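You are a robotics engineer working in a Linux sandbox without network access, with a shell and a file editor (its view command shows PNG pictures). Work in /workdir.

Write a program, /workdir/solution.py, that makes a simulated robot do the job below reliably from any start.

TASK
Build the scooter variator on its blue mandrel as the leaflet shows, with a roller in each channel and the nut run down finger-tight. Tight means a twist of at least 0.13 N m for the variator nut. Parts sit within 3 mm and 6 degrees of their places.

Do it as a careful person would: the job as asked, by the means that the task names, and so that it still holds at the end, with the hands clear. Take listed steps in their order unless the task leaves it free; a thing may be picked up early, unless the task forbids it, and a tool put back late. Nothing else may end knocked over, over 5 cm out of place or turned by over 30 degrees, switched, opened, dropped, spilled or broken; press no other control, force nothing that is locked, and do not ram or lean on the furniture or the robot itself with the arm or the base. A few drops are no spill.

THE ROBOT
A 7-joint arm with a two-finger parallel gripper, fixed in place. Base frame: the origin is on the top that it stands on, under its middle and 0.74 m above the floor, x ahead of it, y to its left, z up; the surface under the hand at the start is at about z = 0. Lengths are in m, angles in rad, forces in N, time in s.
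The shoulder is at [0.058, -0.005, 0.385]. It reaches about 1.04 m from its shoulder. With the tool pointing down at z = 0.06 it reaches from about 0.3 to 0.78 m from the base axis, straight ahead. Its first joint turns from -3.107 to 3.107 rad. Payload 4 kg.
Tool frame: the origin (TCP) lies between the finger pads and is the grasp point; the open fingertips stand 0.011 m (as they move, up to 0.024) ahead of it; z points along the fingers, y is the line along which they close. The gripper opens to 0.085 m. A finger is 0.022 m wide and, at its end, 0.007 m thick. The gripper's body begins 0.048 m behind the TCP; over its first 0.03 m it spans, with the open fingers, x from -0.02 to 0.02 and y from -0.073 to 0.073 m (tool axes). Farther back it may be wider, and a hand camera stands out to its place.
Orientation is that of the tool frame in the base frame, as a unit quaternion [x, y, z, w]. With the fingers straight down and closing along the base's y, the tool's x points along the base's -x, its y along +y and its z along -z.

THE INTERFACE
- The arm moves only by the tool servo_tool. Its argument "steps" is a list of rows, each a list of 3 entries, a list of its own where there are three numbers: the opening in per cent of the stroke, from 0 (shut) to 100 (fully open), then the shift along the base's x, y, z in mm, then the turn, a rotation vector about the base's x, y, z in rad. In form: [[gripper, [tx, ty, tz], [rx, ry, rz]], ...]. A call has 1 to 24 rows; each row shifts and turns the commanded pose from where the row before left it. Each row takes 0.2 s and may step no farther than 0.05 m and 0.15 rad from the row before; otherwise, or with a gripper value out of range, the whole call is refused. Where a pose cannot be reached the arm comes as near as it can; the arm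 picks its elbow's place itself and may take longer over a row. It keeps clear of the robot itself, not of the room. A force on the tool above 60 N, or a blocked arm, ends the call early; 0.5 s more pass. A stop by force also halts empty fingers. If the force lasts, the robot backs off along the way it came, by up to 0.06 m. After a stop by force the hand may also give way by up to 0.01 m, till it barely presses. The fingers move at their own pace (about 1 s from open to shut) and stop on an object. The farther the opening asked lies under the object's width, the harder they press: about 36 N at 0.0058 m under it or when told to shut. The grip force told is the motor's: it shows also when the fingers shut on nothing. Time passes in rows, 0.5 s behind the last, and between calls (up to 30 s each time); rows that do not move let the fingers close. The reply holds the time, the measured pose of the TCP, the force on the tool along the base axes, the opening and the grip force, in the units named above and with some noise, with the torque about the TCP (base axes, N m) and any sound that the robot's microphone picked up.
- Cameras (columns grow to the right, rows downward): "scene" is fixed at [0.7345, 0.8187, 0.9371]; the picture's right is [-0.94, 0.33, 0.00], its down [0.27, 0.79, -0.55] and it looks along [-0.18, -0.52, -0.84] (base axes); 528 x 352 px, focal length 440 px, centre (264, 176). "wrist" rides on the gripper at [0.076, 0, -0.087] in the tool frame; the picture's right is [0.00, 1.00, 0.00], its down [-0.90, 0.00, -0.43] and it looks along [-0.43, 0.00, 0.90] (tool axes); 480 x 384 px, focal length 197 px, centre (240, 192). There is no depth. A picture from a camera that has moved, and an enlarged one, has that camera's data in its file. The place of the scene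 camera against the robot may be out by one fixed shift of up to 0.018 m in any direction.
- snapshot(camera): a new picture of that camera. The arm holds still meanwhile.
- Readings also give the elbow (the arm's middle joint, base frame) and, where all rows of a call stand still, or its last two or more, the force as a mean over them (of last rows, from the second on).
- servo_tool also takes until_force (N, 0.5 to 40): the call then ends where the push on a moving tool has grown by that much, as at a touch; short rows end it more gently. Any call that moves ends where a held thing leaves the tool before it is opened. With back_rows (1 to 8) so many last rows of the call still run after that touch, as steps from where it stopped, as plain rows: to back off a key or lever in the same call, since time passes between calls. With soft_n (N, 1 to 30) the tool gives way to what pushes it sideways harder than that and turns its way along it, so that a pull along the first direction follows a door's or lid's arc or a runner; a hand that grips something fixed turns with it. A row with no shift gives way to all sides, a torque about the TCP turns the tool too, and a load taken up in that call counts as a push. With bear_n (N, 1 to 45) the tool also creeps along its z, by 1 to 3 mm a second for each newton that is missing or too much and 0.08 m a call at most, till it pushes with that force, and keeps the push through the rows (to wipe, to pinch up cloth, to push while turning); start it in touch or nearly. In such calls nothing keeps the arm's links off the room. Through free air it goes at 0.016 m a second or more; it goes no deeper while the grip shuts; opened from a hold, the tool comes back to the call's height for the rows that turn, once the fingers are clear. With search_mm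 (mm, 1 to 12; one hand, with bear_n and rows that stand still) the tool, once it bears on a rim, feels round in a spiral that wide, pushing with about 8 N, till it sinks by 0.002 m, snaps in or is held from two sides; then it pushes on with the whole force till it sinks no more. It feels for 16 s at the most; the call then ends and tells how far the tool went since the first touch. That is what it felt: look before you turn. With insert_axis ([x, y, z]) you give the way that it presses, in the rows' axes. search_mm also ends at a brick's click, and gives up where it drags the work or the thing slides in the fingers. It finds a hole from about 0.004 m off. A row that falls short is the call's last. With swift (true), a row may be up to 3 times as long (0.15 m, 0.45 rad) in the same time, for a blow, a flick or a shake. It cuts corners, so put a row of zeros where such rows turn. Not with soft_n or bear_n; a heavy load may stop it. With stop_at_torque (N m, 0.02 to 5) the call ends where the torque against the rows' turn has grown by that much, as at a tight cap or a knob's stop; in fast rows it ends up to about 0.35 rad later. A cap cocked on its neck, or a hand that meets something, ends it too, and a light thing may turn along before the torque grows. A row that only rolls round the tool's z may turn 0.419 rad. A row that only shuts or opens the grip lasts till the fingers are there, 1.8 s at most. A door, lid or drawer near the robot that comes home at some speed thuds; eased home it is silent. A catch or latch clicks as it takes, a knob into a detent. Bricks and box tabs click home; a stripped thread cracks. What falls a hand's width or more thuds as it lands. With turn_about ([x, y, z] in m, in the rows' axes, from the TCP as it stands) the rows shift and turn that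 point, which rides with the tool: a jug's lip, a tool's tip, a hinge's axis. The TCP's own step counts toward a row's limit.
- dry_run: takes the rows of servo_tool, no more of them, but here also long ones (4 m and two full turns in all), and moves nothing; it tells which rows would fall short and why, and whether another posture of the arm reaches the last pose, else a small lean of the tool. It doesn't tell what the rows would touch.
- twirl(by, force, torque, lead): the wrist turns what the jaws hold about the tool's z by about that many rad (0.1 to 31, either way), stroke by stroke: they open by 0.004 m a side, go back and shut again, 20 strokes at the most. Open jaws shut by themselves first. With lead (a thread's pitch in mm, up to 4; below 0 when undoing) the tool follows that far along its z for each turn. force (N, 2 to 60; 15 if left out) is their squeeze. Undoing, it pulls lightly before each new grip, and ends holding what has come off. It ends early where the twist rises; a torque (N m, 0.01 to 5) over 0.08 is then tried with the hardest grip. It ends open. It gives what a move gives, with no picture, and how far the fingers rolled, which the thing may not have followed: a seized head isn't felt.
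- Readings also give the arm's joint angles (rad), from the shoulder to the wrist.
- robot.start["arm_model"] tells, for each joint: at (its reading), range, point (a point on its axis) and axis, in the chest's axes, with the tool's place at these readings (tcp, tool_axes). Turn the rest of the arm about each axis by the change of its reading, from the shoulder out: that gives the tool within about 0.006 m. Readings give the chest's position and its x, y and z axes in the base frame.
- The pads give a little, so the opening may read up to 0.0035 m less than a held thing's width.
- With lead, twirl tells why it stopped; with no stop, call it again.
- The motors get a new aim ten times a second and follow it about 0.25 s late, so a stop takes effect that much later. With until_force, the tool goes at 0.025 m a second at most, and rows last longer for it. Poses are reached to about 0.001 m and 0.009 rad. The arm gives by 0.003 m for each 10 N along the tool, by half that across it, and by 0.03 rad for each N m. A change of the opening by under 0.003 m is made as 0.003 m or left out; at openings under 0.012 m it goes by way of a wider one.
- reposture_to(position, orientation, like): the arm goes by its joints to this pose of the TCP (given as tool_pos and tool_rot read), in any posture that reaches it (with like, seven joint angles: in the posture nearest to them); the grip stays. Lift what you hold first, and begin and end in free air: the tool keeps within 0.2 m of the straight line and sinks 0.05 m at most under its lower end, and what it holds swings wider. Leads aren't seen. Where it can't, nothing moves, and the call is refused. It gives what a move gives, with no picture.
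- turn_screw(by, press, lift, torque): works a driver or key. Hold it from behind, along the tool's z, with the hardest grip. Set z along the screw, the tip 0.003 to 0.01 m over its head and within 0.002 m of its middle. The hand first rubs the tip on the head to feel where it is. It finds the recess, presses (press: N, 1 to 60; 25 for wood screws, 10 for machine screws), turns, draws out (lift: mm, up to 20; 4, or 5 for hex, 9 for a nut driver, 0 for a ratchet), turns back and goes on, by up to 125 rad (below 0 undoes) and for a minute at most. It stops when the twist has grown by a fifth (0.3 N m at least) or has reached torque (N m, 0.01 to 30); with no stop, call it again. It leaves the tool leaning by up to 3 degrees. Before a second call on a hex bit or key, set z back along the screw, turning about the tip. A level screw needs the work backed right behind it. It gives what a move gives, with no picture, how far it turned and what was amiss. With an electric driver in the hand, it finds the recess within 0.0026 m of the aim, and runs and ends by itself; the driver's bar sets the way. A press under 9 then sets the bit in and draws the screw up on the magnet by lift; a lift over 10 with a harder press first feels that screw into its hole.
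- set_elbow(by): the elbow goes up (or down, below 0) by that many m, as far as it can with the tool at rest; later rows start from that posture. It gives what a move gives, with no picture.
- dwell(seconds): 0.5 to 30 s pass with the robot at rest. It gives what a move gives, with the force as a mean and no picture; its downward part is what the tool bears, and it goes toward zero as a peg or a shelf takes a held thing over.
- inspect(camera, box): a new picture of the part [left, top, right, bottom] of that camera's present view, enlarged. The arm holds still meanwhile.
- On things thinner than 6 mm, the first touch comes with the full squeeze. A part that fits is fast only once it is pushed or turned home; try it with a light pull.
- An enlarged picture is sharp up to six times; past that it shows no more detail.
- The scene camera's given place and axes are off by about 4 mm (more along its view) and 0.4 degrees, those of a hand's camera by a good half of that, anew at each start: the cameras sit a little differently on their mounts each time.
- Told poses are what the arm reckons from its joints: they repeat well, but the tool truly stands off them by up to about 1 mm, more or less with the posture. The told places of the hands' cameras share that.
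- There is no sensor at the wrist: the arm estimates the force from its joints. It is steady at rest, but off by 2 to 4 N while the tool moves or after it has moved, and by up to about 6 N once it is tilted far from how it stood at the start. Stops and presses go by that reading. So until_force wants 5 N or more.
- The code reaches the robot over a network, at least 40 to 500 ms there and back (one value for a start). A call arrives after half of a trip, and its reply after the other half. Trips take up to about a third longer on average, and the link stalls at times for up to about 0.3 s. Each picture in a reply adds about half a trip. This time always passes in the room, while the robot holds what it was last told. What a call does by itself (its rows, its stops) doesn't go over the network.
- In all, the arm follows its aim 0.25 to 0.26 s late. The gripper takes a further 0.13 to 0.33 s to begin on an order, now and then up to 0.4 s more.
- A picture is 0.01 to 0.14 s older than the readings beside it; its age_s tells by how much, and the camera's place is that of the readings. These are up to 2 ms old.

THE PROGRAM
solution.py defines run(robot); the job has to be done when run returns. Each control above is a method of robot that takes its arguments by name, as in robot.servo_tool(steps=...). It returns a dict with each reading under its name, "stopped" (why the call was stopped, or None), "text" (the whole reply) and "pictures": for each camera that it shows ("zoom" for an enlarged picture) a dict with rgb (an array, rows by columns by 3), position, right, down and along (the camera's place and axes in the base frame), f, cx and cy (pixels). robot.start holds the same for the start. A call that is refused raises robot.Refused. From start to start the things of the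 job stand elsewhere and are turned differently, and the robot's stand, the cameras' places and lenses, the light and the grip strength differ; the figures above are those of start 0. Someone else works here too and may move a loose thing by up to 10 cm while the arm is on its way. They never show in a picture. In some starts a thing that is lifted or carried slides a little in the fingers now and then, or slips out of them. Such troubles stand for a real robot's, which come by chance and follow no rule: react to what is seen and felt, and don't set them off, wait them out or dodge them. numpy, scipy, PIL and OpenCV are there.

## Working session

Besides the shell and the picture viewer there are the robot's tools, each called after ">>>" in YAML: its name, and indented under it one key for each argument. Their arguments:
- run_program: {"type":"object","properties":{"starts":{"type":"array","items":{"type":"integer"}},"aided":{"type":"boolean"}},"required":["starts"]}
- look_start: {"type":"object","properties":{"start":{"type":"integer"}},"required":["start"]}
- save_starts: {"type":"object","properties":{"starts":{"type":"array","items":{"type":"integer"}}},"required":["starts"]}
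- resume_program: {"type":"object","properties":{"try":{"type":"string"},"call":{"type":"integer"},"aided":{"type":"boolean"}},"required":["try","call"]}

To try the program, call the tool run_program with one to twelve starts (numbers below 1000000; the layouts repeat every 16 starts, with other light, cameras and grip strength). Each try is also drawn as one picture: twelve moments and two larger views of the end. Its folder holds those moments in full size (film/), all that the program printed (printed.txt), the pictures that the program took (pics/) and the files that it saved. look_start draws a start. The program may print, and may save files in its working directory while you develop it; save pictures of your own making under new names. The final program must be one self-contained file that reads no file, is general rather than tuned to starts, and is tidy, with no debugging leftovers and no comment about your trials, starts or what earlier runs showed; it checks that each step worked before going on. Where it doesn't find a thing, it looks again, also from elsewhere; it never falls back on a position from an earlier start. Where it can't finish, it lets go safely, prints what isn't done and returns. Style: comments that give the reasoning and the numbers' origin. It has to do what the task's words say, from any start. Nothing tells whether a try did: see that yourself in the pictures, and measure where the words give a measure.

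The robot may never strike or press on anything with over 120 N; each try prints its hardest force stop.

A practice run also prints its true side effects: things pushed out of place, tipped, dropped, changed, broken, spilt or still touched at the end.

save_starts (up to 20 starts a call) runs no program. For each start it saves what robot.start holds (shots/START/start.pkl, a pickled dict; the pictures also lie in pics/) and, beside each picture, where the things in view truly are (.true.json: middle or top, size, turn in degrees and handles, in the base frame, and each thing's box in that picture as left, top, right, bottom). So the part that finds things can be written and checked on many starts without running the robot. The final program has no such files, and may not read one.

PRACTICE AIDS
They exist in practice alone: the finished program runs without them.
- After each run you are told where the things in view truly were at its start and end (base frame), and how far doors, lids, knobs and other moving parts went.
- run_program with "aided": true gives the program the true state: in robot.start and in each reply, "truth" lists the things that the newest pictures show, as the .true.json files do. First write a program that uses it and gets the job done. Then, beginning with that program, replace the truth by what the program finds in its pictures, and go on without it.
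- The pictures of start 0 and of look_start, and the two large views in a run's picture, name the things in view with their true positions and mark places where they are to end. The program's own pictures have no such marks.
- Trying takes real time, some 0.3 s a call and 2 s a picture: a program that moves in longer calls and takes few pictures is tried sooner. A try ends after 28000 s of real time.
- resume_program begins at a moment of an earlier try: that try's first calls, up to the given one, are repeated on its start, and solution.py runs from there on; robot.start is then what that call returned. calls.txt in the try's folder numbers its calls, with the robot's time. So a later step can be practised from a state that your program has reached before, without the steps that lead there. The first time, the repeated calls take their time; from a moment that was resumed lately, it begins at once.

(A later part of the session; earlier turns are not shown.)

```bash
cd /workdir && ls src dev && cat build.sh && cat dev/under.py
```

```text
Run 037 (dev build, starts 140-151, after Eye.told median fix + tidy): 12/12 built, no side effects. Next: look at setbacks, final build, final tally.
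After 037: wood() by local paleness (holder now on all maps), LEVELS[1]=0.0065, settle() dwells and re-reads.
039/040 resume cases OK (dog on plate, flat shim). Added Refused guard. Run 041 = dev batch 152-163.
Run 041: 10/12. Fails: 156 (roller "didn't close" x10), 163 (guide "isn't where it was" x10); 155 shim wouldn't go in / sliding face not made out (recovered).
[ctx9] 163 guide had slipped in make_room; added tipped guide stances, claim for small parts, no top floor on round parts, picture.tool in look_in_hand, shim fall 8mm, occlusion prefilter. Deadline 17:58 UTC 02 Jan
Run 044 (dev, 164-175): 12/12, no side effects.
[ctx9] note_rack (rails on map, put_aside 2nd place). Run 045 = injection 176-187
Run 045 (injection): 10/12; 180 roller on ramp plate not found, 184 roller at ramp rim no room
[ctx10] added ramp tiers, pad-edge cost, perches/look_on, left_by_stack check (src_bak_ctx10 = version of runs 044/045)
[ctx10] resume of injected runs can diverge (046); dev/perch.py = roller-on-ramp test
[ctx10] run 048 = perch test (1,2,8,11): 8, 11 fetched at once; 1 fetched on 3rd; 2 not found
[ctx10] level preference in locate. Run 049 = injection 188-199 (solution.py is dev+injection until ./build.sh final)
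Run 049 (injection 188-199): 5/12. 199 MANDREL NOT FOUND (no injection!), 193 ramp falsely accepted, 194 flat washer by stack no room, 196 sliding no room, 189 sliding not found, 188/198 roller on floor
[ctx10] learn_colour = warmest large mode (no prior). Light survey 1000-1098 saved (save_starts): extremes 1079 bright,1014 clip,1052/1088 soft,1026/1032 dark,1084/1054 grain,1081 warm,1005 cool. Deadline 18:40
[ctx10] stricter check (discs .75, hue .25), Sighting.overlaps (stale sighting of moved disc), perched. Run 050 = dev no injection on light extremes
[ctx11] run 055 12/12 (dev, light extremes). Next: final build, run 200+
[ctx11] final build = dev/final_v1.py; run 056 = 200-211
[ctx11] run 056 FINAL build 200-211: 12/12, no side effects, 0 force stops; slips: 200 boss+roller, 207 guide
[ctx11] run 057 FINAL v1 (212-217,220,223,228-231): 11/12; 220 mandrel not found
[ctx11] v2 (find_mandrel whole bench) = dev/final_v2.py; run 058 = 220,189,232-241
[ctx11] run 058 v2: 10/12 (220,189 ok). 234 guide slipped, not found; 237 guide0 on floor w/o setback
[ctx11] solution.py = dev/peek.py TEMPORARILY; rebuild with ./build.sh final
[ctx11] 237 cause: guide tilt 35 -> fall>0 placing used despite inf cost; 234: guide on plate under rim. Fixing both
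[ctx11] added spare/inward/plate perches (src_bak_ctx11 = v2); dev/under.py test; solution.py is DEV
dev:
D.pkl
aims.py
base.py
bias.py
cal0.pkl
cal2.pkl
cal3.pkl
cal4.pkl
cal5.pkl
cal6.pkl
cal7.pkl
cal8.pkl
case.py
col.py
dimfit.py
drop.py
drops.py
e1.py
e2.py
e3.py
e4.py
e5.py
e6.py
e7.py
e8.py
e9.py
ed.py
fall.py
final_v1.py
final_v2.py
hooks.py
inhand.py
ins.py
ins2.py
ins3.py
m1.py
m2.py
m3.py
meas.py
off.py
peek.py
perch.py
plan.py
plan2.py
rack.py
seq.py
slips.py
sub.py
t1.py
t_ba.py
t_bench.py
t_c.py
t_cal.py
t_chk.py
t_edge.py
t_level.py
t_light.py
t_miss.py
t_miss2.py
t_nut.py
t_nut2.py
t_post.py
t_rack.py
t_rack2.py
t_rol.py
t_rol2.py
t_seg.py
t_spot.py
t_x.py
t_y.py
t_yaw.py
t_z.py
under.py
unused.py
verify.py
verify2.py

src:
10_head.py
20_arm.py
30_parts.py
40_vision.py
50_bench.py
60_grips.py
70_job.py
80_job.py
#!/bin/sh
# ./build.sh        -> development build (with logs)
# ./build.sh final  -> the tidy final program
cd /workdir
if [ "$1" = final ]; then cat src/*.py | grep -v '# dbg$' | sed 's/#: //' > solution.py
else cat src/*.py dev/hooks.py $1 > solution.py; fi
python -m py_compile solution.py && wc -l solution.py
# dev only: lays a small part on the plate, builds the discs over it, and has the program fetch it
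def run(robot):
    job = Job(robot)
    job.get_bearings(); job.make_room()
    seed = int(abs(robot.start['tool_pos'][0]) * 1e4 + abs(job.mandrel.p[0]) * 1e3)
    rng = np.random.default_rng(seed)
    part = [GUIDE, ROLLER, NUT, GUIDE, COLLAR, GUIDE][seed % 6]
    placings, job.placings = job.placings, lambda *a: [(0.0,)]
    job.fetch(part)
    tilt = tool_angles(job.arm.aim.R)[1]
    things = job.obstacles()[1:]
    for _ in range(200):
        local = np.array([rng.uniform(-.052, .052), rng.uniform(-.036, .036), 0])
        if not 0.046 < np.hypot(*local[:2]) or np.hypot(abs(local[0]) - .0523, abs(local[1]) - .0351) < 0.0175: continue
        spot = job.mandrel.apply(local) + UP * (PLATE_TOP + 0.0005 + (0.01 if part is ROLLER else part.height / 2))
        R = tool_axes(job.arm.polar(spot)[1] + rng.uniform(-2, 2), tilt)
        tool = Pose(spot - R @ job.held.middle, R)
        pts = job.mandrel.local(tool.apply(hand_points(job.grip.width + 0.004)))
        screws = np.hypot(abs(pts[:, 0]) - .0523, abs(pts[:, 1]) - .0351)[pts[:, 2] < 0.013]
        if job.crowding(tool, job.grip.width + 0.005, things) < 1 and MANDREL.distance(pts[pts[:, 2] > 0.02]).min() > 0.005 and (not len(screws) or screws.min() > 0.006) and job.within_reach(tool): break
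    job.travel(tool.shifted(0.04 * UP)); job.lower(tool); job.let_go(); job.go(tool.shifted(0.05 * UP)); job.recover()
    log('UNDER', part.name, spot / MM, 'local', local / MM, 't', job.arm.reading['time']); print(part.name, np.round(local / MM), np.round(spot / MM))
    job.placings = placings
    for p in ORDER[:5]: job.build_in(p)
    job.placings = lambda *a: [(0.0,)]
    cands = Bench.candidates
    Bench.candidates = lambda self, part, near: [s for s in cands(self, part, near) if flat_distance(s.p, job.mandrel.p) < 0.072 or job.left_at is not None and flat_distance(s.p, job.left_at) < 0.03]
    job.left_at = job.arm.at_polar(0.3, job.arm.polar(spot)[1] + 1.0, 0.0); job.perched = []
    for attempt in range(6):
        log('==', 'under', attempt, 't', job.arm.reading['time'])
        try:
            job.fetch(part); print('fetched', attempt); job.put_aside(); break
        except Setback as s:
            print(s); log('SETBACK', s)
        except GiveUp as s:
            print(s); break
        job.recover()
    job.stand_clear()
```

```bash
cd /workdir && wc -l src/*.py solution.py && diff -r src src_bak_ctx11
```

```text
   113 src/10_head.py
   199 src/20_arm.py
   206 src/30_parts.py
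   317 src/40_vision.py
   286 src/50_bench.py
   149 src/60_grips.py
   602 src/70_job.py
   469 src/80_job.py
  2472 solution.py
  4813 total
diff -r src/70_job.py src_bak_ctx11/70_job.py
57,61d56
<     def inward(self, point):
<         """For a point under the stack's rim, the side to view it from; None for any other."""
<         outward = self.outward(point)
<         return None if outward is None else bearing(-outward) - self.arm.polar(point)[1]
< 
327,329d321
<         slant, first_side, inward = 10 * DEG, side + np.pi, self.inward(point)
<         if inward is not None:
<             slant, first_side, side = 45 * DEG, inward, inward + side / 2
331c323
<             self.view(point, slant, 0.26, first_side)
---
>             self.view(point, 10 * DEG, 0.26, side + np.pi)
352,354d343
<             if self.pose_of(FINNED):         # on the plate, where the stack hides it from above
<                 yield from ((self.mandrel.apply(0.055 * heading(angle * DEG) + 0.017 * UP), 0.03)
<                             for angle in range(30, 360, 60))
358,359c347,349
<         slant, inward = 15 * DEG, self.inward(sighting.p)
<         if inward is not None:
---
>         slant, outward = 15 * DEG, self.outward(sighting.p)
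>         if outward is not None:
>             inward = bearing(-outward) - self.arm.polar(sighting.p)[1]
diff -r src/80_job.py src_bak_ctx11/80_job.py
190,192c190,191
<     def placings(self, part, held, width, spare=0.0):
<         """For a part held so: (cost, its seat, the tool's pose to let go in), best first. spare
<         is extra room between hand and shaft."""
---
>     def placings(self, part, held, width):
>         """For a part held so: (cost, its seat, the tool's pose to let go in), best first."""
212c211
<                 while len(points) and MANDREL.distance(points + fall * UP).min() < 0.0012 + spare:
---
>                 while len(points) and MANDREL.distance(points + fall * UP).min() < 0.0012:
236,238c235
<                 # It has to be led all the way down, even if it comes to sit 3 mm otherwise.
<                 spare = 0.003 * (part is GUIDE)
<                 return self.placings(part, held, grip.width, spare)[0][0] + 0.6 * blind
---
>                 return self.placings(part, held, grip.width)[0][0] + 0.6 * blind
286,289c283,284
<             cost, seat, placing = min(self.placings(part, self.held.pose, self.grip.width),
<                                       key=lambda option: remoteness(option[2]))
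<             if cost == np.inf and not on_shaft:
<                 raise Setback("held like this, it can't be led into its place")
---
>             _, seat, placing = min(self.placings(part, self.held.pose, self.grip.width),
>                                    key=lambda option: remoteness(option[2]))
```

>>> run_program:
  starts: [1,2,6,8,10,12]

```text
start 1: the program crashed; ended at 234 s after 133 calls; force stops 0; side effects: vr guide0 is still touched; picture: runs/060_start1/film.png
truly, at the start (base frame, m): starter dog middle [0.52, 0.28, 0.005], turned -23.0 degrees; finned drive face middle [0.619, 0.505, 0.016], turned -105.0 degrees; copper shim middle [0.456, 0.199, 0.015], turned -154.0 degrees; long drive boss middle [0.689, 0.303, 0.018], turned 172.0 degrees; sliding face middle [0.808, 0.336, 0.021], turned -133.0 degrees; roller weight middle [0.635, -0.004, 0.01], turned 52.0 degrees; roller weight middle [0.553, -0.144, 0.01], turned -134.0 degrees; roller weight middle [0.607, 0.328, 0.01], turned -145.0 degrees; roller weight middle [0.446, 0.061, 0.01], turned -168.0 degrees; roller weight middle [0.686, 0.155, 0.01], turned 18.0 degrees; roller weight middle [0.72, 0.027, 0.01], turned 61.0 degrees; ramp plate middle [0.554, 0.08, 0.009], turned 142.0 degrees; slide guide middle [0.458, 0.319, 0.008], turned -92.0 degrees; slide guide middle [0.349, 0.133, 0.008], turned -169.0 degrees; slide guide middle [0.544, -0.052, 0.008], turned -152.0 degrees; spacer collar middle [0.333, 0.069, 0.006], turned 176.0 degrees
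truly, at the end (base frame, m): starter dog middle [0.52, 0.28, 0.005], turned -23.0 degrees; finned drive face middle [0.619, 0.505, 0.016], turned -105.0 degrees; copper shim middle [0.456, 0.199, 0.015], turned -154.0 degrees; long drive boss middle [0.689, 0.303, 0.018], turned 172.0 degrees; sliding face middle [0.808, 0.336, 0.021], turned -133.0 degrees; roller weight middle [0.607, 0.328, 0.01], turned -145.0 degrees; roller weight middle [0.446, 0.061, 0.01], turned -168.0 degrees; roller weight middle [0.55, 0.381, 0.01], turned 38.0 degrees; ramp plate middle [0.554, 0.08, 0.009], turned 142.0 degrees; slide guide middle [0.681, 0.246, 0.075], turned -62.0 degrees; slide guide middle [0.349, 0.133, 0.008], turned -169.0 degrees; spacer collar middle [0.333, 0.069, 0.006], turned 176.0 degrees; steel washer middle [0.402, 0.173, 0.015], turned -154.0 degrees; variator nut middle [0.675, 0.362, 0.007], turned -178.0 degrees; roller holder middle [0.735, 0.12, 0.004], turned -135.0 degrees; shim rest middle [0.429, 0.186, 0.007], turned -154.0 degrees
Traceback (most recent call last):
  File "solution.py", line 2455, in run
    job.travel(tool.shifted(0.04 * UP)); job.lower(tool); job.let_go(); job.go(tool.shifted(0.05 * UP)); job.recover()
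    ~~~~~~~~~~^^^^^^^^^^^^^^^^^^^^^^^^^
  File "solution.py", line 1442, in travel
    return self.go(goal)
           ~~~~~~~^^^^^^
  File "solution.py", line 1462, in go
    self.arrive(self.arm.move(goal, step=step))
    ~~~~~~~~~~~^^^^^^^^^^^^^^^^^^^^^^^^^^^^^^^^
  File "solution.py", line 1471, in arrive
    raise Setback(stopped)
<run_path>.Setback: the arm fell short of its aim

start 2: the program ran to its end; ended at 2400 s after 1096 calls; force stops 0; side effects: none; picture: runs/060_start2/film.png
truly, at the start (base frame, m): starter dog middle [0.115, 0.531, 0.005], turned -157.0 degrees; finned drive face middle [0.089, 0.732, 0.016], turned -105.0 degrees; copper shim middle [0.205, 0.445, 0.015], turned -90.0 degrees; long drive boss middle [0.28, 0.66, 0.018], turned -4.0 degrees; sliding face middle [0.425, 0.771, 0.021], turned 13.0 degrees; roller weight middle [0.314, 0.276, 0.01], turned 126.0 degrees; roller weight middle [0.203, 0.624, 0.01], turned -10.0 degrees; roller weight middle [0.211, 0.72, 0.01], turned 56.0 degrees; roller weight middle [0.37, 0.623, 0.01], turned -128.0 degrees; roller weight middle [0.169, 0.255, 0.01], turned -112.0 degrees; roller weight middle [0.374, 0.494, 0.01], turned 117.0 degrees; ramp plate middle [0.299, 0.411, 0.009], turned 90.0 degrees; slide guide middle [0.216, 0.499, 0.008], turned -179.0 degrees; slide guide middle [0.417, 0.283, 0.008], turned 103.0 degrees; slide guide middle [0.376, 0.297, 0.008], turned 153.0 degrees; spacer collar middle [0.091, 0.426, 0.006], turned -58.0 degrees
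truly, at the end (base frame, m): finned drive face middle [0.295, 0.55, 0.05], turned -94.0 degrees; long drive boss middle [0.295, 0.55, 0.085], turned -14.0 degrees; sliding face middle [0.295, 0.551, 0.088], turned 30.0 degrees; roller weight middle [0.314, 0.276, 0.01], turned 126.0 degrees; roller weight middle [0.203, 0.624, 0.01], turned -10.0 degrees; roller weight middle [0.211, 0.72, 0.01], turned 56.0 degrees; roller weight middle [0.37, 0.623, 0.01], turned -128.0 degrees; roller weight middle [0.169, 0.255, 0.01], turned -112.0 degrees; roller weight middle [0.113, 0.498, 0.01], turned 84.0 degrees; ramp plate middle [0.299, 0.411, 0.009], turned 90.0 degrees; slide guide middle [0.216, 0.499, 0.008], turned -179.0 degrees; slide guide middle [0.417, 0.283, 0.008], turned 103.0 degrees; slide guide middle [0.376, 0.297, 0.008], turned 153.0 degrees; spacer collar middle [0.091, 0.426, 0.006], turned -58.0 degrees; steel washer middle [0.205, 0.385, 0.015], turned -90.0 degrees; variator nut middle [0.307, 0.504, 0.017], turned 45.0 degrees
nut [-23.  31.   0.] [308. 504.  16.]
finned drive face: it isn't where it was
there is no room for the fingers
there is no room for the fingers
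there is no room for the fingers
there is no room for the fingers
there is no room for the fingers
there is no room for the fingers

start 6: the program ran to its end; ended at 1969 s after 976 calls; force stops 0; side effects: none; picture: runs/060_start6/film.png
truly, at the start (base frame, m): starter dog middle [0.44, 0.304, 0.005], turned 135.0 degrees; finned drive face middle [0.571, 0.369, 0.016], turned -43.0 degrees; copper shim middle [0.329, 0.124, 0.015], turned -139.0 degrees; long drive boss middle [0.326, 0.222, 0.018], turned 108.0 degrees; sliding face middle [0.722, 0.215, 0.021], turned 50.0 degrees; roller weight middle [0.456, -0.113, 0.01], turned 68.0 degrees; roller weight middle [0.438, 0.209, 0.01], turned -145.0 degrees; roller weight middle [0.406, 0.177, 0.01], turned -149.0 degrees; roller weight middle [0.518, 0.254, 0.01], turned 86.0 degrees; roller weight middle [0.405, 0.255, 0.01], turned -69.0 degrees; roller weight middle [0.603, 0.19, 0.01], turned 154.0 degrees; ramp plate middle [0.392, 0.013, 0.009], turned -116.0 degrees; slide guide middle [0.25, 0.272, 0.008], turned 8.0 degrees; slide guide middle [0.26, -0.018, 0.008], turned 17.0 degrees; slide guide middle [0.49, -0.076, 0.008], turned -43.0 degrees; spacer collar middle [0.176, 0.051, 0.006], turned 88.0 degrees
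truly, at the end (base frame, m): finned drive face middle [0.491, 0.145, 0.05], turned 75.0 degrees; long drive boss middle [0.492, 0.145, 0.085], turned 72.0 degrees; sliding face middle [0.492, 0.145, 0.088], turned 105.0 degrees; roller weight middle [0.456, -0.113, 0.01], turned 68.0 degrees; roller weight middle [0.345, 0.295, 0.01], turned -134.0 degrees; roller weight middle [0.406, 0.177, 0.01], turned -149.0 degrees; roller weight middle [0.446, 0.315, 0.01], turned 39.0 degrees; roller weight middle [0.405, 0.255, 0.01], turned -69.0 degrees; roller weight middle [0.603, 0.19, 0.01], turned 154.0 degrees; ramp plate middle [0.392, 0.013, 0.009], turned -116.0 degrees; slide guide middle [0.489, 0.192, 0.018], turned 65.0 degrees; slide guide middle [0.26, -0.018, 0.008], turned 17.0 degrees; slide guide middle [0.49, -0.076, 0.008], turned -43.0 degrees; spacer collar middle [0.176, 0.051, 0.006], turned 88.0 degrees; steel washer middle [0.284, 0.085, 0.015], turned -139.0 degrees; variator nut middle [0.35, -0.11, 0.007], turned -118.0 degrees
slide guide [-33.  27.   0.] [489. 192.  17.]
finned drive face: it isn't where it was
finned drive face: it slipped out
sliding face: it slipped out
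there is no room for the fingers
there is no room for the fingers
there is no room for the fingers
there is no room for the fingers
there is no room for the fingers
there is no room for the fingers

start 8: the program ran to its end; ended at 3064 s after 1748 calls; force stops 0; side effects: none; picture: runs/060_start8/film.png
truly, at the start (base frame, m): starter dog middle [0.32, 0.549, 0.005], turned -54.0 degrees; finned drive face middle [0.002, 0.67, 0.016], turned 77.0 degrees; copper shim middle [0.136, 0.378, 0.015], turned -116.0 degrees; long drive boss middle [0.045, 0.532, 0.018], turned 50.0 degrees; sliding face middle [0.33, 0.714, 0.021], turned -75.0 degrees; roller weight middle [0.1, 0.579, 0.01], turned -140.0 degrees; roller weight middle [0.205, 0.687, 0.01], turned 138.0 degrees; roller weight middle [0.18, 0.64, 0.01], turned 1.0 degrees; roller weight middle [0.164, 0.592, 0.01], turned 54.0 degrees; roller weight middle [0.428, 0.567, 0.01], turned 42.0 degrees; roller weight middle [0.382, 0.245, 0.01], turned -148.0 degrees; ramp plate middle [0.282, 0.367, 0.009], turned 86.0 degrees; slide guide middle [0.377, 0.305, 0.008], turned 139.0 degrees; slide guide middle [0.184, 0.445, 0.008], turned 58.0 degrees; slide guide middle [0.296, 0.255, 0.008], turned 169.0 degrees; spacer collar middle [0.214, 0.267, 0.006], turned 98.0 degrees
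truly, at the end (base frame, m): finned drive face middle [0.245, 0.5, 0.05], turned 58.0 degrees; long drive boss middle [0.245, 0.5, 0.085], turned 38.0 degrees; sliding face middle [0.246, 0.5, 0.088], turned -90.0 degrees; roller weight middle [0.1, 0.579, 0.01], turned -140.0 degrees; roller weight middle [0.205, 0.687, 0.01], turned 138.0 degrees; roller weight middle [0.18, 0.64, 0.01], turned 1.0 degrees; roller weight middle [0.164, 0.592, 0.01], turned 54.0 degrees; roller weight middle [0.428, 0.567, 0.01], turned 42.0 degrees; roller weight middle [0.382, 0.245, 0.01], turned -148.0 degrees; ramp plate middle [0.282, 0.367, 0.009], turned 86.0 degrees; slide guide middle [0.377, 0.305, 0.008], turned 139.0 degrees; slide guide middle [0.184, 0.445, 0.008], turned 58.0 degrees; slide guide middle [0.296, 0.255, 0.008], turned 169.0 degrees; spacer collar middle [0.256, 0.553, 0.016], turned 146.0 degrees; steel washer middle [0.11, 0.325, 0.015], turned -116.0 degrees; variator nut middle [0.081, 0.478, 0.007], turned 134.0 degrees
spacer collar [-6. 13.  0.] [258. 546.  16.]
starter dog: it isn't where it was
there is no room for the fingers
there is no room for the fingers
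there is no room for the fingers
there is no room for the fingers
there is no room for the fingers
there is no room for the fingers

start 10: the program ran to its end; ended at 2329 s after 1037 calls; force stops 0; side effects: none; picture: runs/060_start10/film.png
truly, at the start (base frame, m): starter dog middle [0.527, 0.372, 0.005], turned 33.0 degrees; finned drive face middle [0.657, 0.319, 0.016], turned -139.0 degrees; copper shim middle [0.376, 0.179, 0.015], turned -144.0 degrees; long drive boss middle [0.711, 0.417, 0.018], turned 135.0 degrees; sliding face middle [0.785, 0.247, 0.021], turned -130.0 degrees; roller weight middle [0.601, 0.118, 0.01], turned -88.0 degrees; roller weight middle [0.513, 0.304, 0.01], turned -137.0 degrees; roller weight middle [0.432, 0.236, 0.01], turned 50.0 degrees; roller weight middle [0.412, 0.286, 0.01], turned -76.0 degrees; roller weight middle [0.649, 0.188, 0.01], turned -152.0 degrees; roller weight middle [0.328, -0.098, 0.01], turned -113.0 degrees; ramp plate middle [0.46, 0.08, 0.009], turned -162.0 degrees; slide guide middle [0.329, 0.024, 0.008], turned 74.0 degrees; slide guide middle [0.289, -0.062, 0.008], turned -88.0 degrees; slide guide middle [0.428, -0.092, 0.008], turned 71.0 degrees; spacer collar middle [0.564, 0.27, 0.006], turned 12.0 degrees
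truly, at the end (base frame, m): finned drive face middle [0.527, 0.18, 0.05], turned -138.0 degrees; long drive boss middle [0.527, 0.18, 0.085], turned -60.0 degrees; sliding face middle [0.527, 0.18, 0.088], turned -135.0 degrees; roller weight middle [0.601, 0.118, 0.01], turned -88.0 degrees; roller weight middle [0.513, 0.304, 0.01], turned -137.0 degrees; roller weight middle [0.432, 0.236, 0.01], turned 50.0 degrees; roller weight middle [0.412, 0.286, 0.01], turned -76.0 degrees; roller weight middle [0.649, 0.188, 0.01], turned -152.0 degrees; roller weight middle [0.328, -0.098, 0.01], turned -113.0 degrees; ramp plate middle [0.46, 0.08, 0.009], turned -162.0 degrees; slide guide middle [0.329, 0.024, 0.008], turned 74.0 degrees; slide guide middle [0.289, -0.062, 0.008], turned -88.0 degrees; slide guide middle [0.484, 0.15, 0.018], turned 10.0 degrees; spacer collar middle [0.564, 0.27, 0.006], turned 12.0 degrees; steel washer middle [0.327, 0.144, 0.015], turned -144.0 degrees; variator nut middle [0.345, -0.045, 0.007], turned -122.0 degrees
slide guide [ 40. -17.   0.] [484. 150.  18.]
drive boss: there is no room for the fingers
there is no room for the fingers
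there is no room for the fingers
there is no room for the fingers
there is no room for the fingers
there is no room for the fingers
there is no room for the fingers

start 12: the program ran to its end; ended at 1923 s after 967 calls; force stops 0; side effects: none; picture: runs/060_start12/film.png
truly, at the start (base frame, m): starter dog middle [0.095, 0.624, 0.005], turned 75.0 degrees; finned drive face middle [0.233, 0.798, 0.016], turned -92.0 degrees; copper shim middle [0.198, 0.409, 0.015], turned -84.0 degrees; long drive boss middle [0.116, 0.707, 0.018], turned 158.0 degrees; sliding face middle [0.408, 0.774, 0.021], turned -112.0 degrees; roller weight middle [0.457, 0.402, 0.01], turned 52.0 degrees; roller weight middle [0.177, 0.601, 0.01], turned -18.0 degrees; roller weight middle [0.445, 0.479, 0.015], turned -2.0 degrees; roller weight middle [0.359, 0.599, 0.01], turned -142.0 degrees; roller weight middle [0.247, 0.222, 0.01], turned -138.0 degrees; roller weight middle [0.198, 0.558, 0.01], turned 24.0 degrees; ramp plate middle [0.325, 0.395, 0.009], turned -125.0 degrees; slide guide middle [0.117, 0.346, 0.008], turned 145.0 degrees; slide guide middle [0.107, 0.409, 0.008], turned -146.0 degrees; slide guide middle [0.378, 0.247, 0.008], turned -54.0 degrees; spacer collar middle [0.308, 0.277, 0.006], turned -163.0 degrees
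truly, at the end (base frame, m): finned drive face middle [0.295, 0.55, 0.05], turned -110.0 degrees; long drive boss middle [0.295, 0.55, 0.085], turned 150.0 degrees; sliding face middle [0.295, 0.551, 0.088], turned -90.0 degrees; roller weight middle [0.457, 0.402, 0.01], turned 52.0 degrees; roller weight middle [0.177, 0.601, 0.01], turned -18.0 degrees; roller weight middle [0.445, 0.479, 0.015], turned -2.0 degrees; roller weight middle [0.111, 0.497, 0.01], turned -96.0 degrees; roller weight middle [0.247, 0.222, 0.01], turned -138.0 degrees; roller weight middle [0.198, 0.558, 0.01], turned 24.0 degrees; ramp plate middle [0.325, 0.395, 0.009], turned -125.0 degrees; slide guide middle [0.117, 0.346, 0.008], turned 145.0 degrees; slide guide middle [0.283, 0.596, 0.018], turned 67.0 degrees; slide guide middle [0.378, 0.247, 0.008], turned -54.0 degrees; spacer collar middle [0.308, 0.277, 0.006], turned -163.0 degrees; steel washer middle [0.204, 0.35, 0.015], turned -84.0 degrees; variator nut middle [0.476, 0.214, 0.007], turned -57.0 degrees
slide guide [-1. 28.  0.] [282. 597.  17.]
drive boss: it isn't where it was
there is no room for the fingers
there is no room for the fingers
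there is no room for the fingers
there is no room for the fingers
there is no room for the fingers
there is no room for the fingers
```

```bash
cd /workdir && for s in 2 6 8 10 12; do echo "--- $s"; awk '/== under 0/{f=1} f' runs/060_start$s/log.txt | head -24 | cut -c1-220; done
```

```text
--- 2
== under 0 t 526
  go t 558 miss [0.35 0.06 0.20] 0.399 j [1.2 0.38 0.01 2.2 -0.02 0.12 0.02] z 0.23 
  go t 560 miss [0.32 0.52 -0.28] 0.195 j [1.1 0.32 -0.03 2.4 -0.02 -0.18 0.02] z 0.246 
  go t 566 miss [-0.51 0.27 -0.13] 0.205 j [1.1 0.79 0.02 1.1 0.08 1.3 -1.5] z 0.274 
  go t 570 miss [0.07 0.25 0.17] 0.227 j [1.1 0.85 -0.01 0.97 0.07 1.3 -0.77] z 0.274 
  go t 577 miss [0.20 0.19 -0.33] 0.187 j [1.2 0.85 -0.04 0.98 -0.03 1.2 0.75] z 0.274 
  go t 581 miss [0.25 0.10 0.47] 0.15 j [1.2 0.79 -0.03 1.1 -0.07 1.3 1.5] z 0.274 
  go t 586 miss [-0.29 0.33 -0.20] 0.236 j [0.09 -0.10 0.02 1.9 0.00 1.4 0.64] z 0.433 
  go t 590 miss [-0.07 0.18 -0.30] 0.358 j [0.61 -0.10 -0.02 1.9 -0.00 1.4 0.64] z 0.433 
  go t 593 miss [-0.11 0.78 -0.30] 0.289 j [1.2 -0.10 -0.01 1.9 0.00 1.4 0.64] z 0.433 
  go t 597 miss [-0.35 0.34 -0.10] 0.416 j [1.7 -0.10 -0.06 1.9 0.0 1.4 0.65] z 0.433 
  REFUSED [1.7 -0.10 -0.06 1.9 0.0 1.4 0.65] [1.9 0.16 0.0 1.7 -0.13 1.2 0.69]
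  unsettled [139.4 -6.3 17.1]
  unsettled [139.4 -6.3 17.3]
  unsettled [139.4 -6.3 17.3]
  go t 608 miss [0.0 0.0 0.0] 0 j [2.9 -0.13 1.0 1.8 0.09 1.3 0.52] z 0.432 the arm fell short of its aim
  REFUSED [2.9 -0.13 1.0 1.8 0.09 1.3 0.52] [1.6 0.16 0.0 1.7 -0.13 1.2 0.69]
  unsettled [42.0 89.3 19.1]
  unsettled [41.9 89.3 19.1]
  unsettled [41.9 89.3 19.1]
  go t 618 miss [0.0 0.0 0.0] 0 j [3.0 -0.11 1.2 1.8 0.07 1.3 0.55] z 0.433 the arm fell short of its aim
  go t 625 miss [-0.11 0.23 -0.30] 0.129 j [1.2 0.16 0.01 1.7 -0.13 1.2 0.69] z 0.42 
  go t 628 miss [0.62 0.21 0.10] 0.318 j [0.77 0.16 -0.02 1.7 -0.13 1.2 0.69] z 0.42 
  go t 631 miss [0.08 0.04 -0.30] 0.246 j [0.40 0.16 -0.01 1.7 -0.13 1.2 0.69] z 0.42 
--- 6
== under 0 t 706
  go t 738 miss [0.14 0.30 0.10] 0.369 j [0.32 0.21 0.00 2.4 -0.01 0.29 0.02] z 0.23 
  go t 739 miss [0.18 -0.06 -0.19] 0.32 j [0.32 0.02 0.0 2.4 -0.00 0.46 0.01] z 0.27 
  go t 745 miss [0.31 -0.30 -0.11] 0.19 j [0.26 0.48 0.01 1.7 0.10 0.97 -1.6] z 0.274 
  go t 749 miss [0.63 -0.12 -0.71] 0.227 j [0.27 0.53 -0.01 1.6 0.08 0.96 -0.78] z 0.274 
  go t 756 miss [0.56 -0.12 -0.31] 0.303 j [0.36 0.53 -0.00 1.6 -0.07 0.95 0.78] z 0.274 
  go t 759 miss [0.17 0.20 -0.01] 0.0885 j [0.36 0.48 -0.04 1.7 -0.08 0.97 1.5] z 0.274 
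  go t 764 miss [-0.34 -0.20 0.10] 0.237 j [-0.73 -0.10 0.03 1.9 0.01 1.4 0.63] z 0.433 
  go t 767 miss [0.01 0.48 -0.10] 0.384 j [-0.24 -0.10 -0.03 1.9 -0.00 1.4 0.64] z 0.433 
  go t 770 miss [0.03 1.0 -0.30] 0.115 j [0.31 -0.10 -0.04 1.9 -0.00 1.4 0.64] z 0.433 
  go t 773 miss [-0.04 0.38 -0.40] 0.184 j [0.86 -0.10 -0.04 1.9 -0.00 1.4 0.65] z 0.433 
  go t 776 miss [-0.68 0.45 -0.40] 0.332 j [1.4 -0.10 -0.04 1.9 -0.00 1.4 0.64] z 0.433 
  go t 779 miss [0.55 0.31 -0.60] 0.139 j [1.1 0.16 -0.02 1.7 -0.13 1.2 0.70] z 0.42 
  go t 782 miss [0.40 -0.05 -0.60] 0.243 j [0.71 0.16 -0.01 1.7 -0.13 1.2 0.70] z 0.42 
  go t 785 miss [-0.17 -0.19 0.00] 0.391 j [0.33 0.16 -0.01 1.7 -0.13 1.2 0.70] z 0.42 
  go t 787 miss [-0.29 0.01 -0.20] 0.219 j [-0.04 0.16 0.01 1.7 -0.13 1.2 0.69] z 0.42 
  go t 790 miss [0.12 -0.26 -0.60] 0.339 j [-0.42 0.16 0.01 1.7 -0.13 1.2 0.70] z 0.42 
  go t 793 miss [0.06 0.03 -0.31] 0.253 j [-0.26 0.42 0.00 1.4 -0.30 1.0 0.78] z 0.41 
  go t 795 miss [-0.36 -0.11 0.59] 0.423 j [0.02 0.42 -0.02 1.4 -0.28 1.0 0.77] z 0.41 
  go t 798 miss [-0.55 -0.01 0.39] 0.339 j [0.31 0.42 -0.02 1.4 -0.28 1.0 0.77] z 0.41 
  go t 801 miss [0.16 -0.41 0.39] 0.25 j [0.60 0.42 -0.03 1.4 -0.28 1.0 0.77] z 0.41 
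  go t 803 miss [0.29 -0.93 -0.31] 0.26 j [0.90 0.41 -0.03 1.4 -0.28 1.00 0.77] z 0.41 
  go t 808 miss [0.09 1.1 -0.41] 0.181 j [0.21 0.38 0.05 1.9 -0.34 0.75 1.2] z 0.276 
  go t 816 miss [-0.11 0.33 -0.29] 0.131 j [0.17 0.50 0.02 1.7 -0.12 0.99 -1.3] z 0.268 
--- 8
== under 0 t 412
  go t 443 miss [-0.09 0.33 -0.30] 0.148 j [1.2 0.35 -0.02 2.2 0.03 0.38 -0.03] z 0.23 
  go t 444 miss [0.40 0.20 -0.06] 0.145 j [1.2 0.19 -0.04 2.2 0.02 0.49 -0.02] z 0.27 
  go t 450 miss [0.02 -0.18 -0.59] 0.184 j [1.2 0.64 0.03 1.4 0.08 1.1 -1.5] z 0.274 
  go t 453 miss [-0.47 0.74 -0.49] 0.221 j [1.2 0.69 -0.03 1.3 0.09 1.1 -0.79] z 0.274 
  go t 459 miss [0.48 0.60 -0.49] 0.156 j [1.2 0.69 -0.04 1.3 -0.04 1.1 0.76] z 0.274 
  go t 462 miss [-0.27 0.37 -0.19] 0.147 j [1.2 0.65 -0.05 1.4 -0.07 1.1 1.5] z 0.274 
  go t 466 miss [-0.51 -0.12 -0.50] 0.156 j [0.14 -0.10 0.01 1.9 0.00 1.4 0.64] z 0.433 
  go t 469 miss [0.22 0.37 -0.80] 0.231 j [0.65 -0.10 -0.03 1.9 0.00 1.4 0.64] z 0.433 
  go t 471 miss [-0.20 0.01 -0.50] 0.181 j [1.2 -0.10 -0.01 1.9 -0.00 1.4 0.64] z 0.433 
  REFUSED [1.2 -0.10 -0.01 1.9 -0.00 1.4 0.64] [2.0 0.16 0.0 1.7 -0.13 1.2 0.69]
  go t 478 miss [-0.65 -0.02 -0.10] 0.0642 j [1.1 0.41 -1.3 1.6 0.35 1.2 0.24] z 0.42 
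  REFUSED [1.1 0.41 -1.3 1.6 0.35 1.2 0.24] [1.6 0.16 0.0 1.7 -0.13 1.2 0.69]
  go t 484 miss [-0.29 0.33 -0.70] 0.231 j [0.75 0.36 -1.2 1.6 0.29 1.2 0.30] z 0.42 
  go t 488 miss [-0.37 -0.06 -0.20] 0.324 j [1.2 0.16 -0.07 1.7 -0.11 1.2 0.68] z 0.42 
  go t 490 miss [-0.09 -0.15 -0.50] 0.0661 j [0.83 0.16 -0.02 1.7 -0.12 1.2 0.69] z 0.42 
  go t 492 miss [0.31 -0.49 -0.50] 0.281 j [0.46 0.16 0.00 1.7 -0.13 1.2 0.70] z 0.42 
  go t 495 miss [0.41 -0.42 -0.51] 0.217 j [0.60 0.42 -0.03 1.4 -0.28 1.0 0.77] z 0.41 
  go t 497 miss [-0.04 -0.62 -0.81] 0.158 j [0.90 0.42 -0.04 1.4 -0.28 1.0 0.77] z 0.41 
  go t 499 miss [-0.12 -0.20 -0.41] 0.282 j [1.2 0.42 -0.04 1.4 -0.28 1.0 0.76] z 0.41 
  go t 501 miss [-0.04 -0.55 -0.21] 0.423 j [1.5 0.42 -0.05 1.4 -0.27 1.0 0.76] z 0.41 
  REFUSED [1.5 0.42 -0.05 1.4 -0.27 1.0 0.76] [1.8 0.42 0.0 1.4 -0.30 1.0 0.78]
  go t 504 miss [-0.17 0.35 -0.41] 0.142 j [1.5 0.47 -0.50 1.4 -0.00 0.98 0.56] z 0.41 
  go t 507 miss [0.77 0.08 0.29] 0.295 j [1.1 0.54 -0.03 1.6 -0.26 0.84 1.1] z 0.276 
--- 10
== under 0 t 448
  go t 479 miss [-0.54 0.14 0.40] 0.264 j [0.33 0.29 -0.04 2.3 0.03 0.33 -0.02] z 0.23 
  go t 480 miss [-0.23 0.08 0.21] 0.357 j [0.31 0.12 -0.06 2.3 0.01 0.47 -0.00] z 0.27 
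  go t 486 miss [-0.24 0.16 0.59] 0.281 j [0.33 0.57 0.04 1.5 0.08 1.1 -1.5] z 0.274 
  go t 489 miss [0.09 -0.32 -0.31] 0.134 j [0.32 0.62 -0.01 1.4 0.08 1.0 -0.78] z 0.274 
  go t 495 miss [-0.55 -0.28 -0.41] 0.172 j [0.39 0.62 -0.03 1.4 -0.05 1.0 0.76] z 0.274 
  go t 499 miss [-0.45 -0.51 -0.21] 0.244 j [0.44 0.57 0.01 1.5 -0.10 1.0 1.6] z 0.274 
  go t 503 miss [-0.38 0.14 0.20] 0.351 j [-0.68 -0.11 0.05 1.9 0.00 1.4 0.64] z 0.433 
  go t 505 miss [0.36 0.03 -0.30] 0.298 j [-0.21 -0.10 -0.04 1.9 -0.01 1.4 0.65] z 0.433 
  go t 508 miss [-0.27 -0.19 -0.50] 0.268 j [0.36 -0.10 -0.03 1.9 0.0 1.4 0.64] z 0.433 
  go t 511 miss [-0.60 0.49 0.10] 0.308 j [0.88 -0.10 -0.07 1.9 -0.01 1.4 0.65] z 0.433 
  go t 513 miss [-0.38 0.42 -0.20] 0.343 j [1.5 -0.10 -0.04 1.9 -0.00 1.4 0.64] z 0.433 
  go t 516 miss [-0.07 0.32 -0.40] 0.362 j [1.1 0.16 -0.02 1.7 -0.13 1.2 0.70] z 0.42 
  go t 518 miss [0.29 -0.07 -0.50] 0.239 j [0.77 0.16 0.01 1.7 -0.13 1.2 0.70] z 0.42 
  go t 520 miss [-0.07 -0.64 0.00] 0.226 j [0.36 0.16 -0.02 1.7 -0.13 1.2 0.70] z 0.42 
  go t 522 miss [-0.64 -0.41 0.00] 0.177 j [0.01 0.16 0.02 1.7 -0.13 1.2 0.70] z 0.42 
  go t 524 miss [0.24 -0.26 -0.40] 0.136 j [-0.37 0.16 0.02 1.7 -0.13 1.2 0.70] z 0.42 
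  go t 527 miss [0.26 0.54 -0.31] 0.384 j [-0.22 0.42 -0.00 1.4 -0.29 1.0 0.77] z 0.41 
  go t 529 miss [-0.48 -0.00 -0.01] 0.203 j [0.06 0.42 -0.02 1.4 -0.29 1.0 0.78] z 0.41 
  go t 531 miss [-0.62 0.09 0.19] 0.186 j [0.35 0.42 -0.03 1.4 -0.28 1.0 0.78] z 0.41 
  go t 533 miss [-0.09 -0.13 0.09] 0.154 j [0.65 0.42 -0.03 1.4 -0.28 1.0 0.77] z 0.41 
  go t 535 miss [-0.23 0.23 -0.51] 0.371 j [0.94 0.42 -0.04 1.4 -0.28 1.0 0.76] z 0.41 
  go t 538 miss [0.31 -0.47 -0.61] 0.136 j [0.23 0.47 0.01 1.7 -0.30 0.81 1.1] z 0.276 
  go t 547 miss [0.12 -0.07 -0.29] 0.332 j [0.23 0.59 0.02 1.5 -0.12 1.1 -1.4] z 0.268 
--- 12
== under 0 t 428
  go t 459 miss [0.03 0.07 -0.40] 0.241 j [1.2 0.38 0.02 2.2 -0.03 0.13 0.03] z 0.23 
  go t 461 miss [0.27 0.64 0.36] 0.26 j [1.1 0.32 -0.02 2.4 -0.03 -0.17 0.04] z 0.245 
  go t 466 miss [-0.63 0.38 -0.29] 0.261 j [1.1 0.79 0.02 1.1 0.08 1.3 -1.5] z 0.273 
  go t 470 miss [0.17 0.37 -0.59] 0.185 j [1.1 0.85 -0.01 0.97 0.07 1.3 -0.77] z 0.273 
  go t 475 miss [0.29 0.11 -0.19] 0.464 j [1.2 0.85 -0.05 0.98 -0.03 1.2 0.75] z 0.273 
  go t 478 miss [-0.05 0.61 -0.29] 0.0916 j [1.2 0.80 -0.04 1.1 -0.07 1.2 1.5] z 0.273 
  go t 482 miss [0.07 0.21 -0.10] 0.221 j [0.07 -0.10 -0.01 1.9 0.0 1.4 0.64] z 0.433 
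  go t 485 miss [-0.04 0.60 -0.20] 0.163 j [0.60 -0.10 -0.02 1.9 -0.01 1.4 0.65] z 0.433 
  go t 488 miss [-0.24 0.51 -0.30] 0.185 j [1.2 -0.10 -0.00 1.9 0.00 1.4 0.64] z 0.433 
  go t 490 miss [-0.04 0.47 -0.30] 0.279 j [1.7 -0.10 -0.07 1.9 -0.01 1.4 0.66] z 0.433 
  REFUSED [1.7 -0.10 -0.07 1.9 -0.01 1.4 0.66] [2.0 0.16 0.0 1.7 -0.13 1.2 0.69]
  unsettled [129.8 -6.0 18.1]
  unsettled [130.0 -6.1 18.5]
  unsettled [130.1 -6.2 18.5]
  go t 499 miss [0.0 0.0 0.0] 0 j [3.1 -0.14 1.1 1.8 0.11 1.3 0.50] z 0.431 the arm fell short of its aim
  REFUSED [3.1 -0.14 1.1 1.8 0.11 1.3 0.50] [1.6 0.16 0.0 1.7 -0.13 1.2 0.69]
  unsettled [40.6 86.5 5.7]
  unsettled [40.4 86.5 5.8]
  unsettled [40.4 86.5 5.8]
  go t 507 miss [0.0 0.0 0.0] 0 j [3.0 -0.05 1.3 1.8 -0.05 1.3 0.72] z 0.424 the arm fell short of its aim
  go t 513 miss [0.08 -0.01 -0.30] 0.247 j [1.2 0.16 -0.02 1.7 -0.13 1.2 0.70] z 0.42 
  go t 515 miss [0.80 0.18 -0.40] 0.244 j [0.80 0.16 0.00 1.7 -0.13 1.2 0.70] z 0.42 
  go t 517 miss [0.63 -0.37 0.50] 0.413 j [0.40 0.16 -0.01 1.7 -0.13 1.2 0.70] z 0.42 
```

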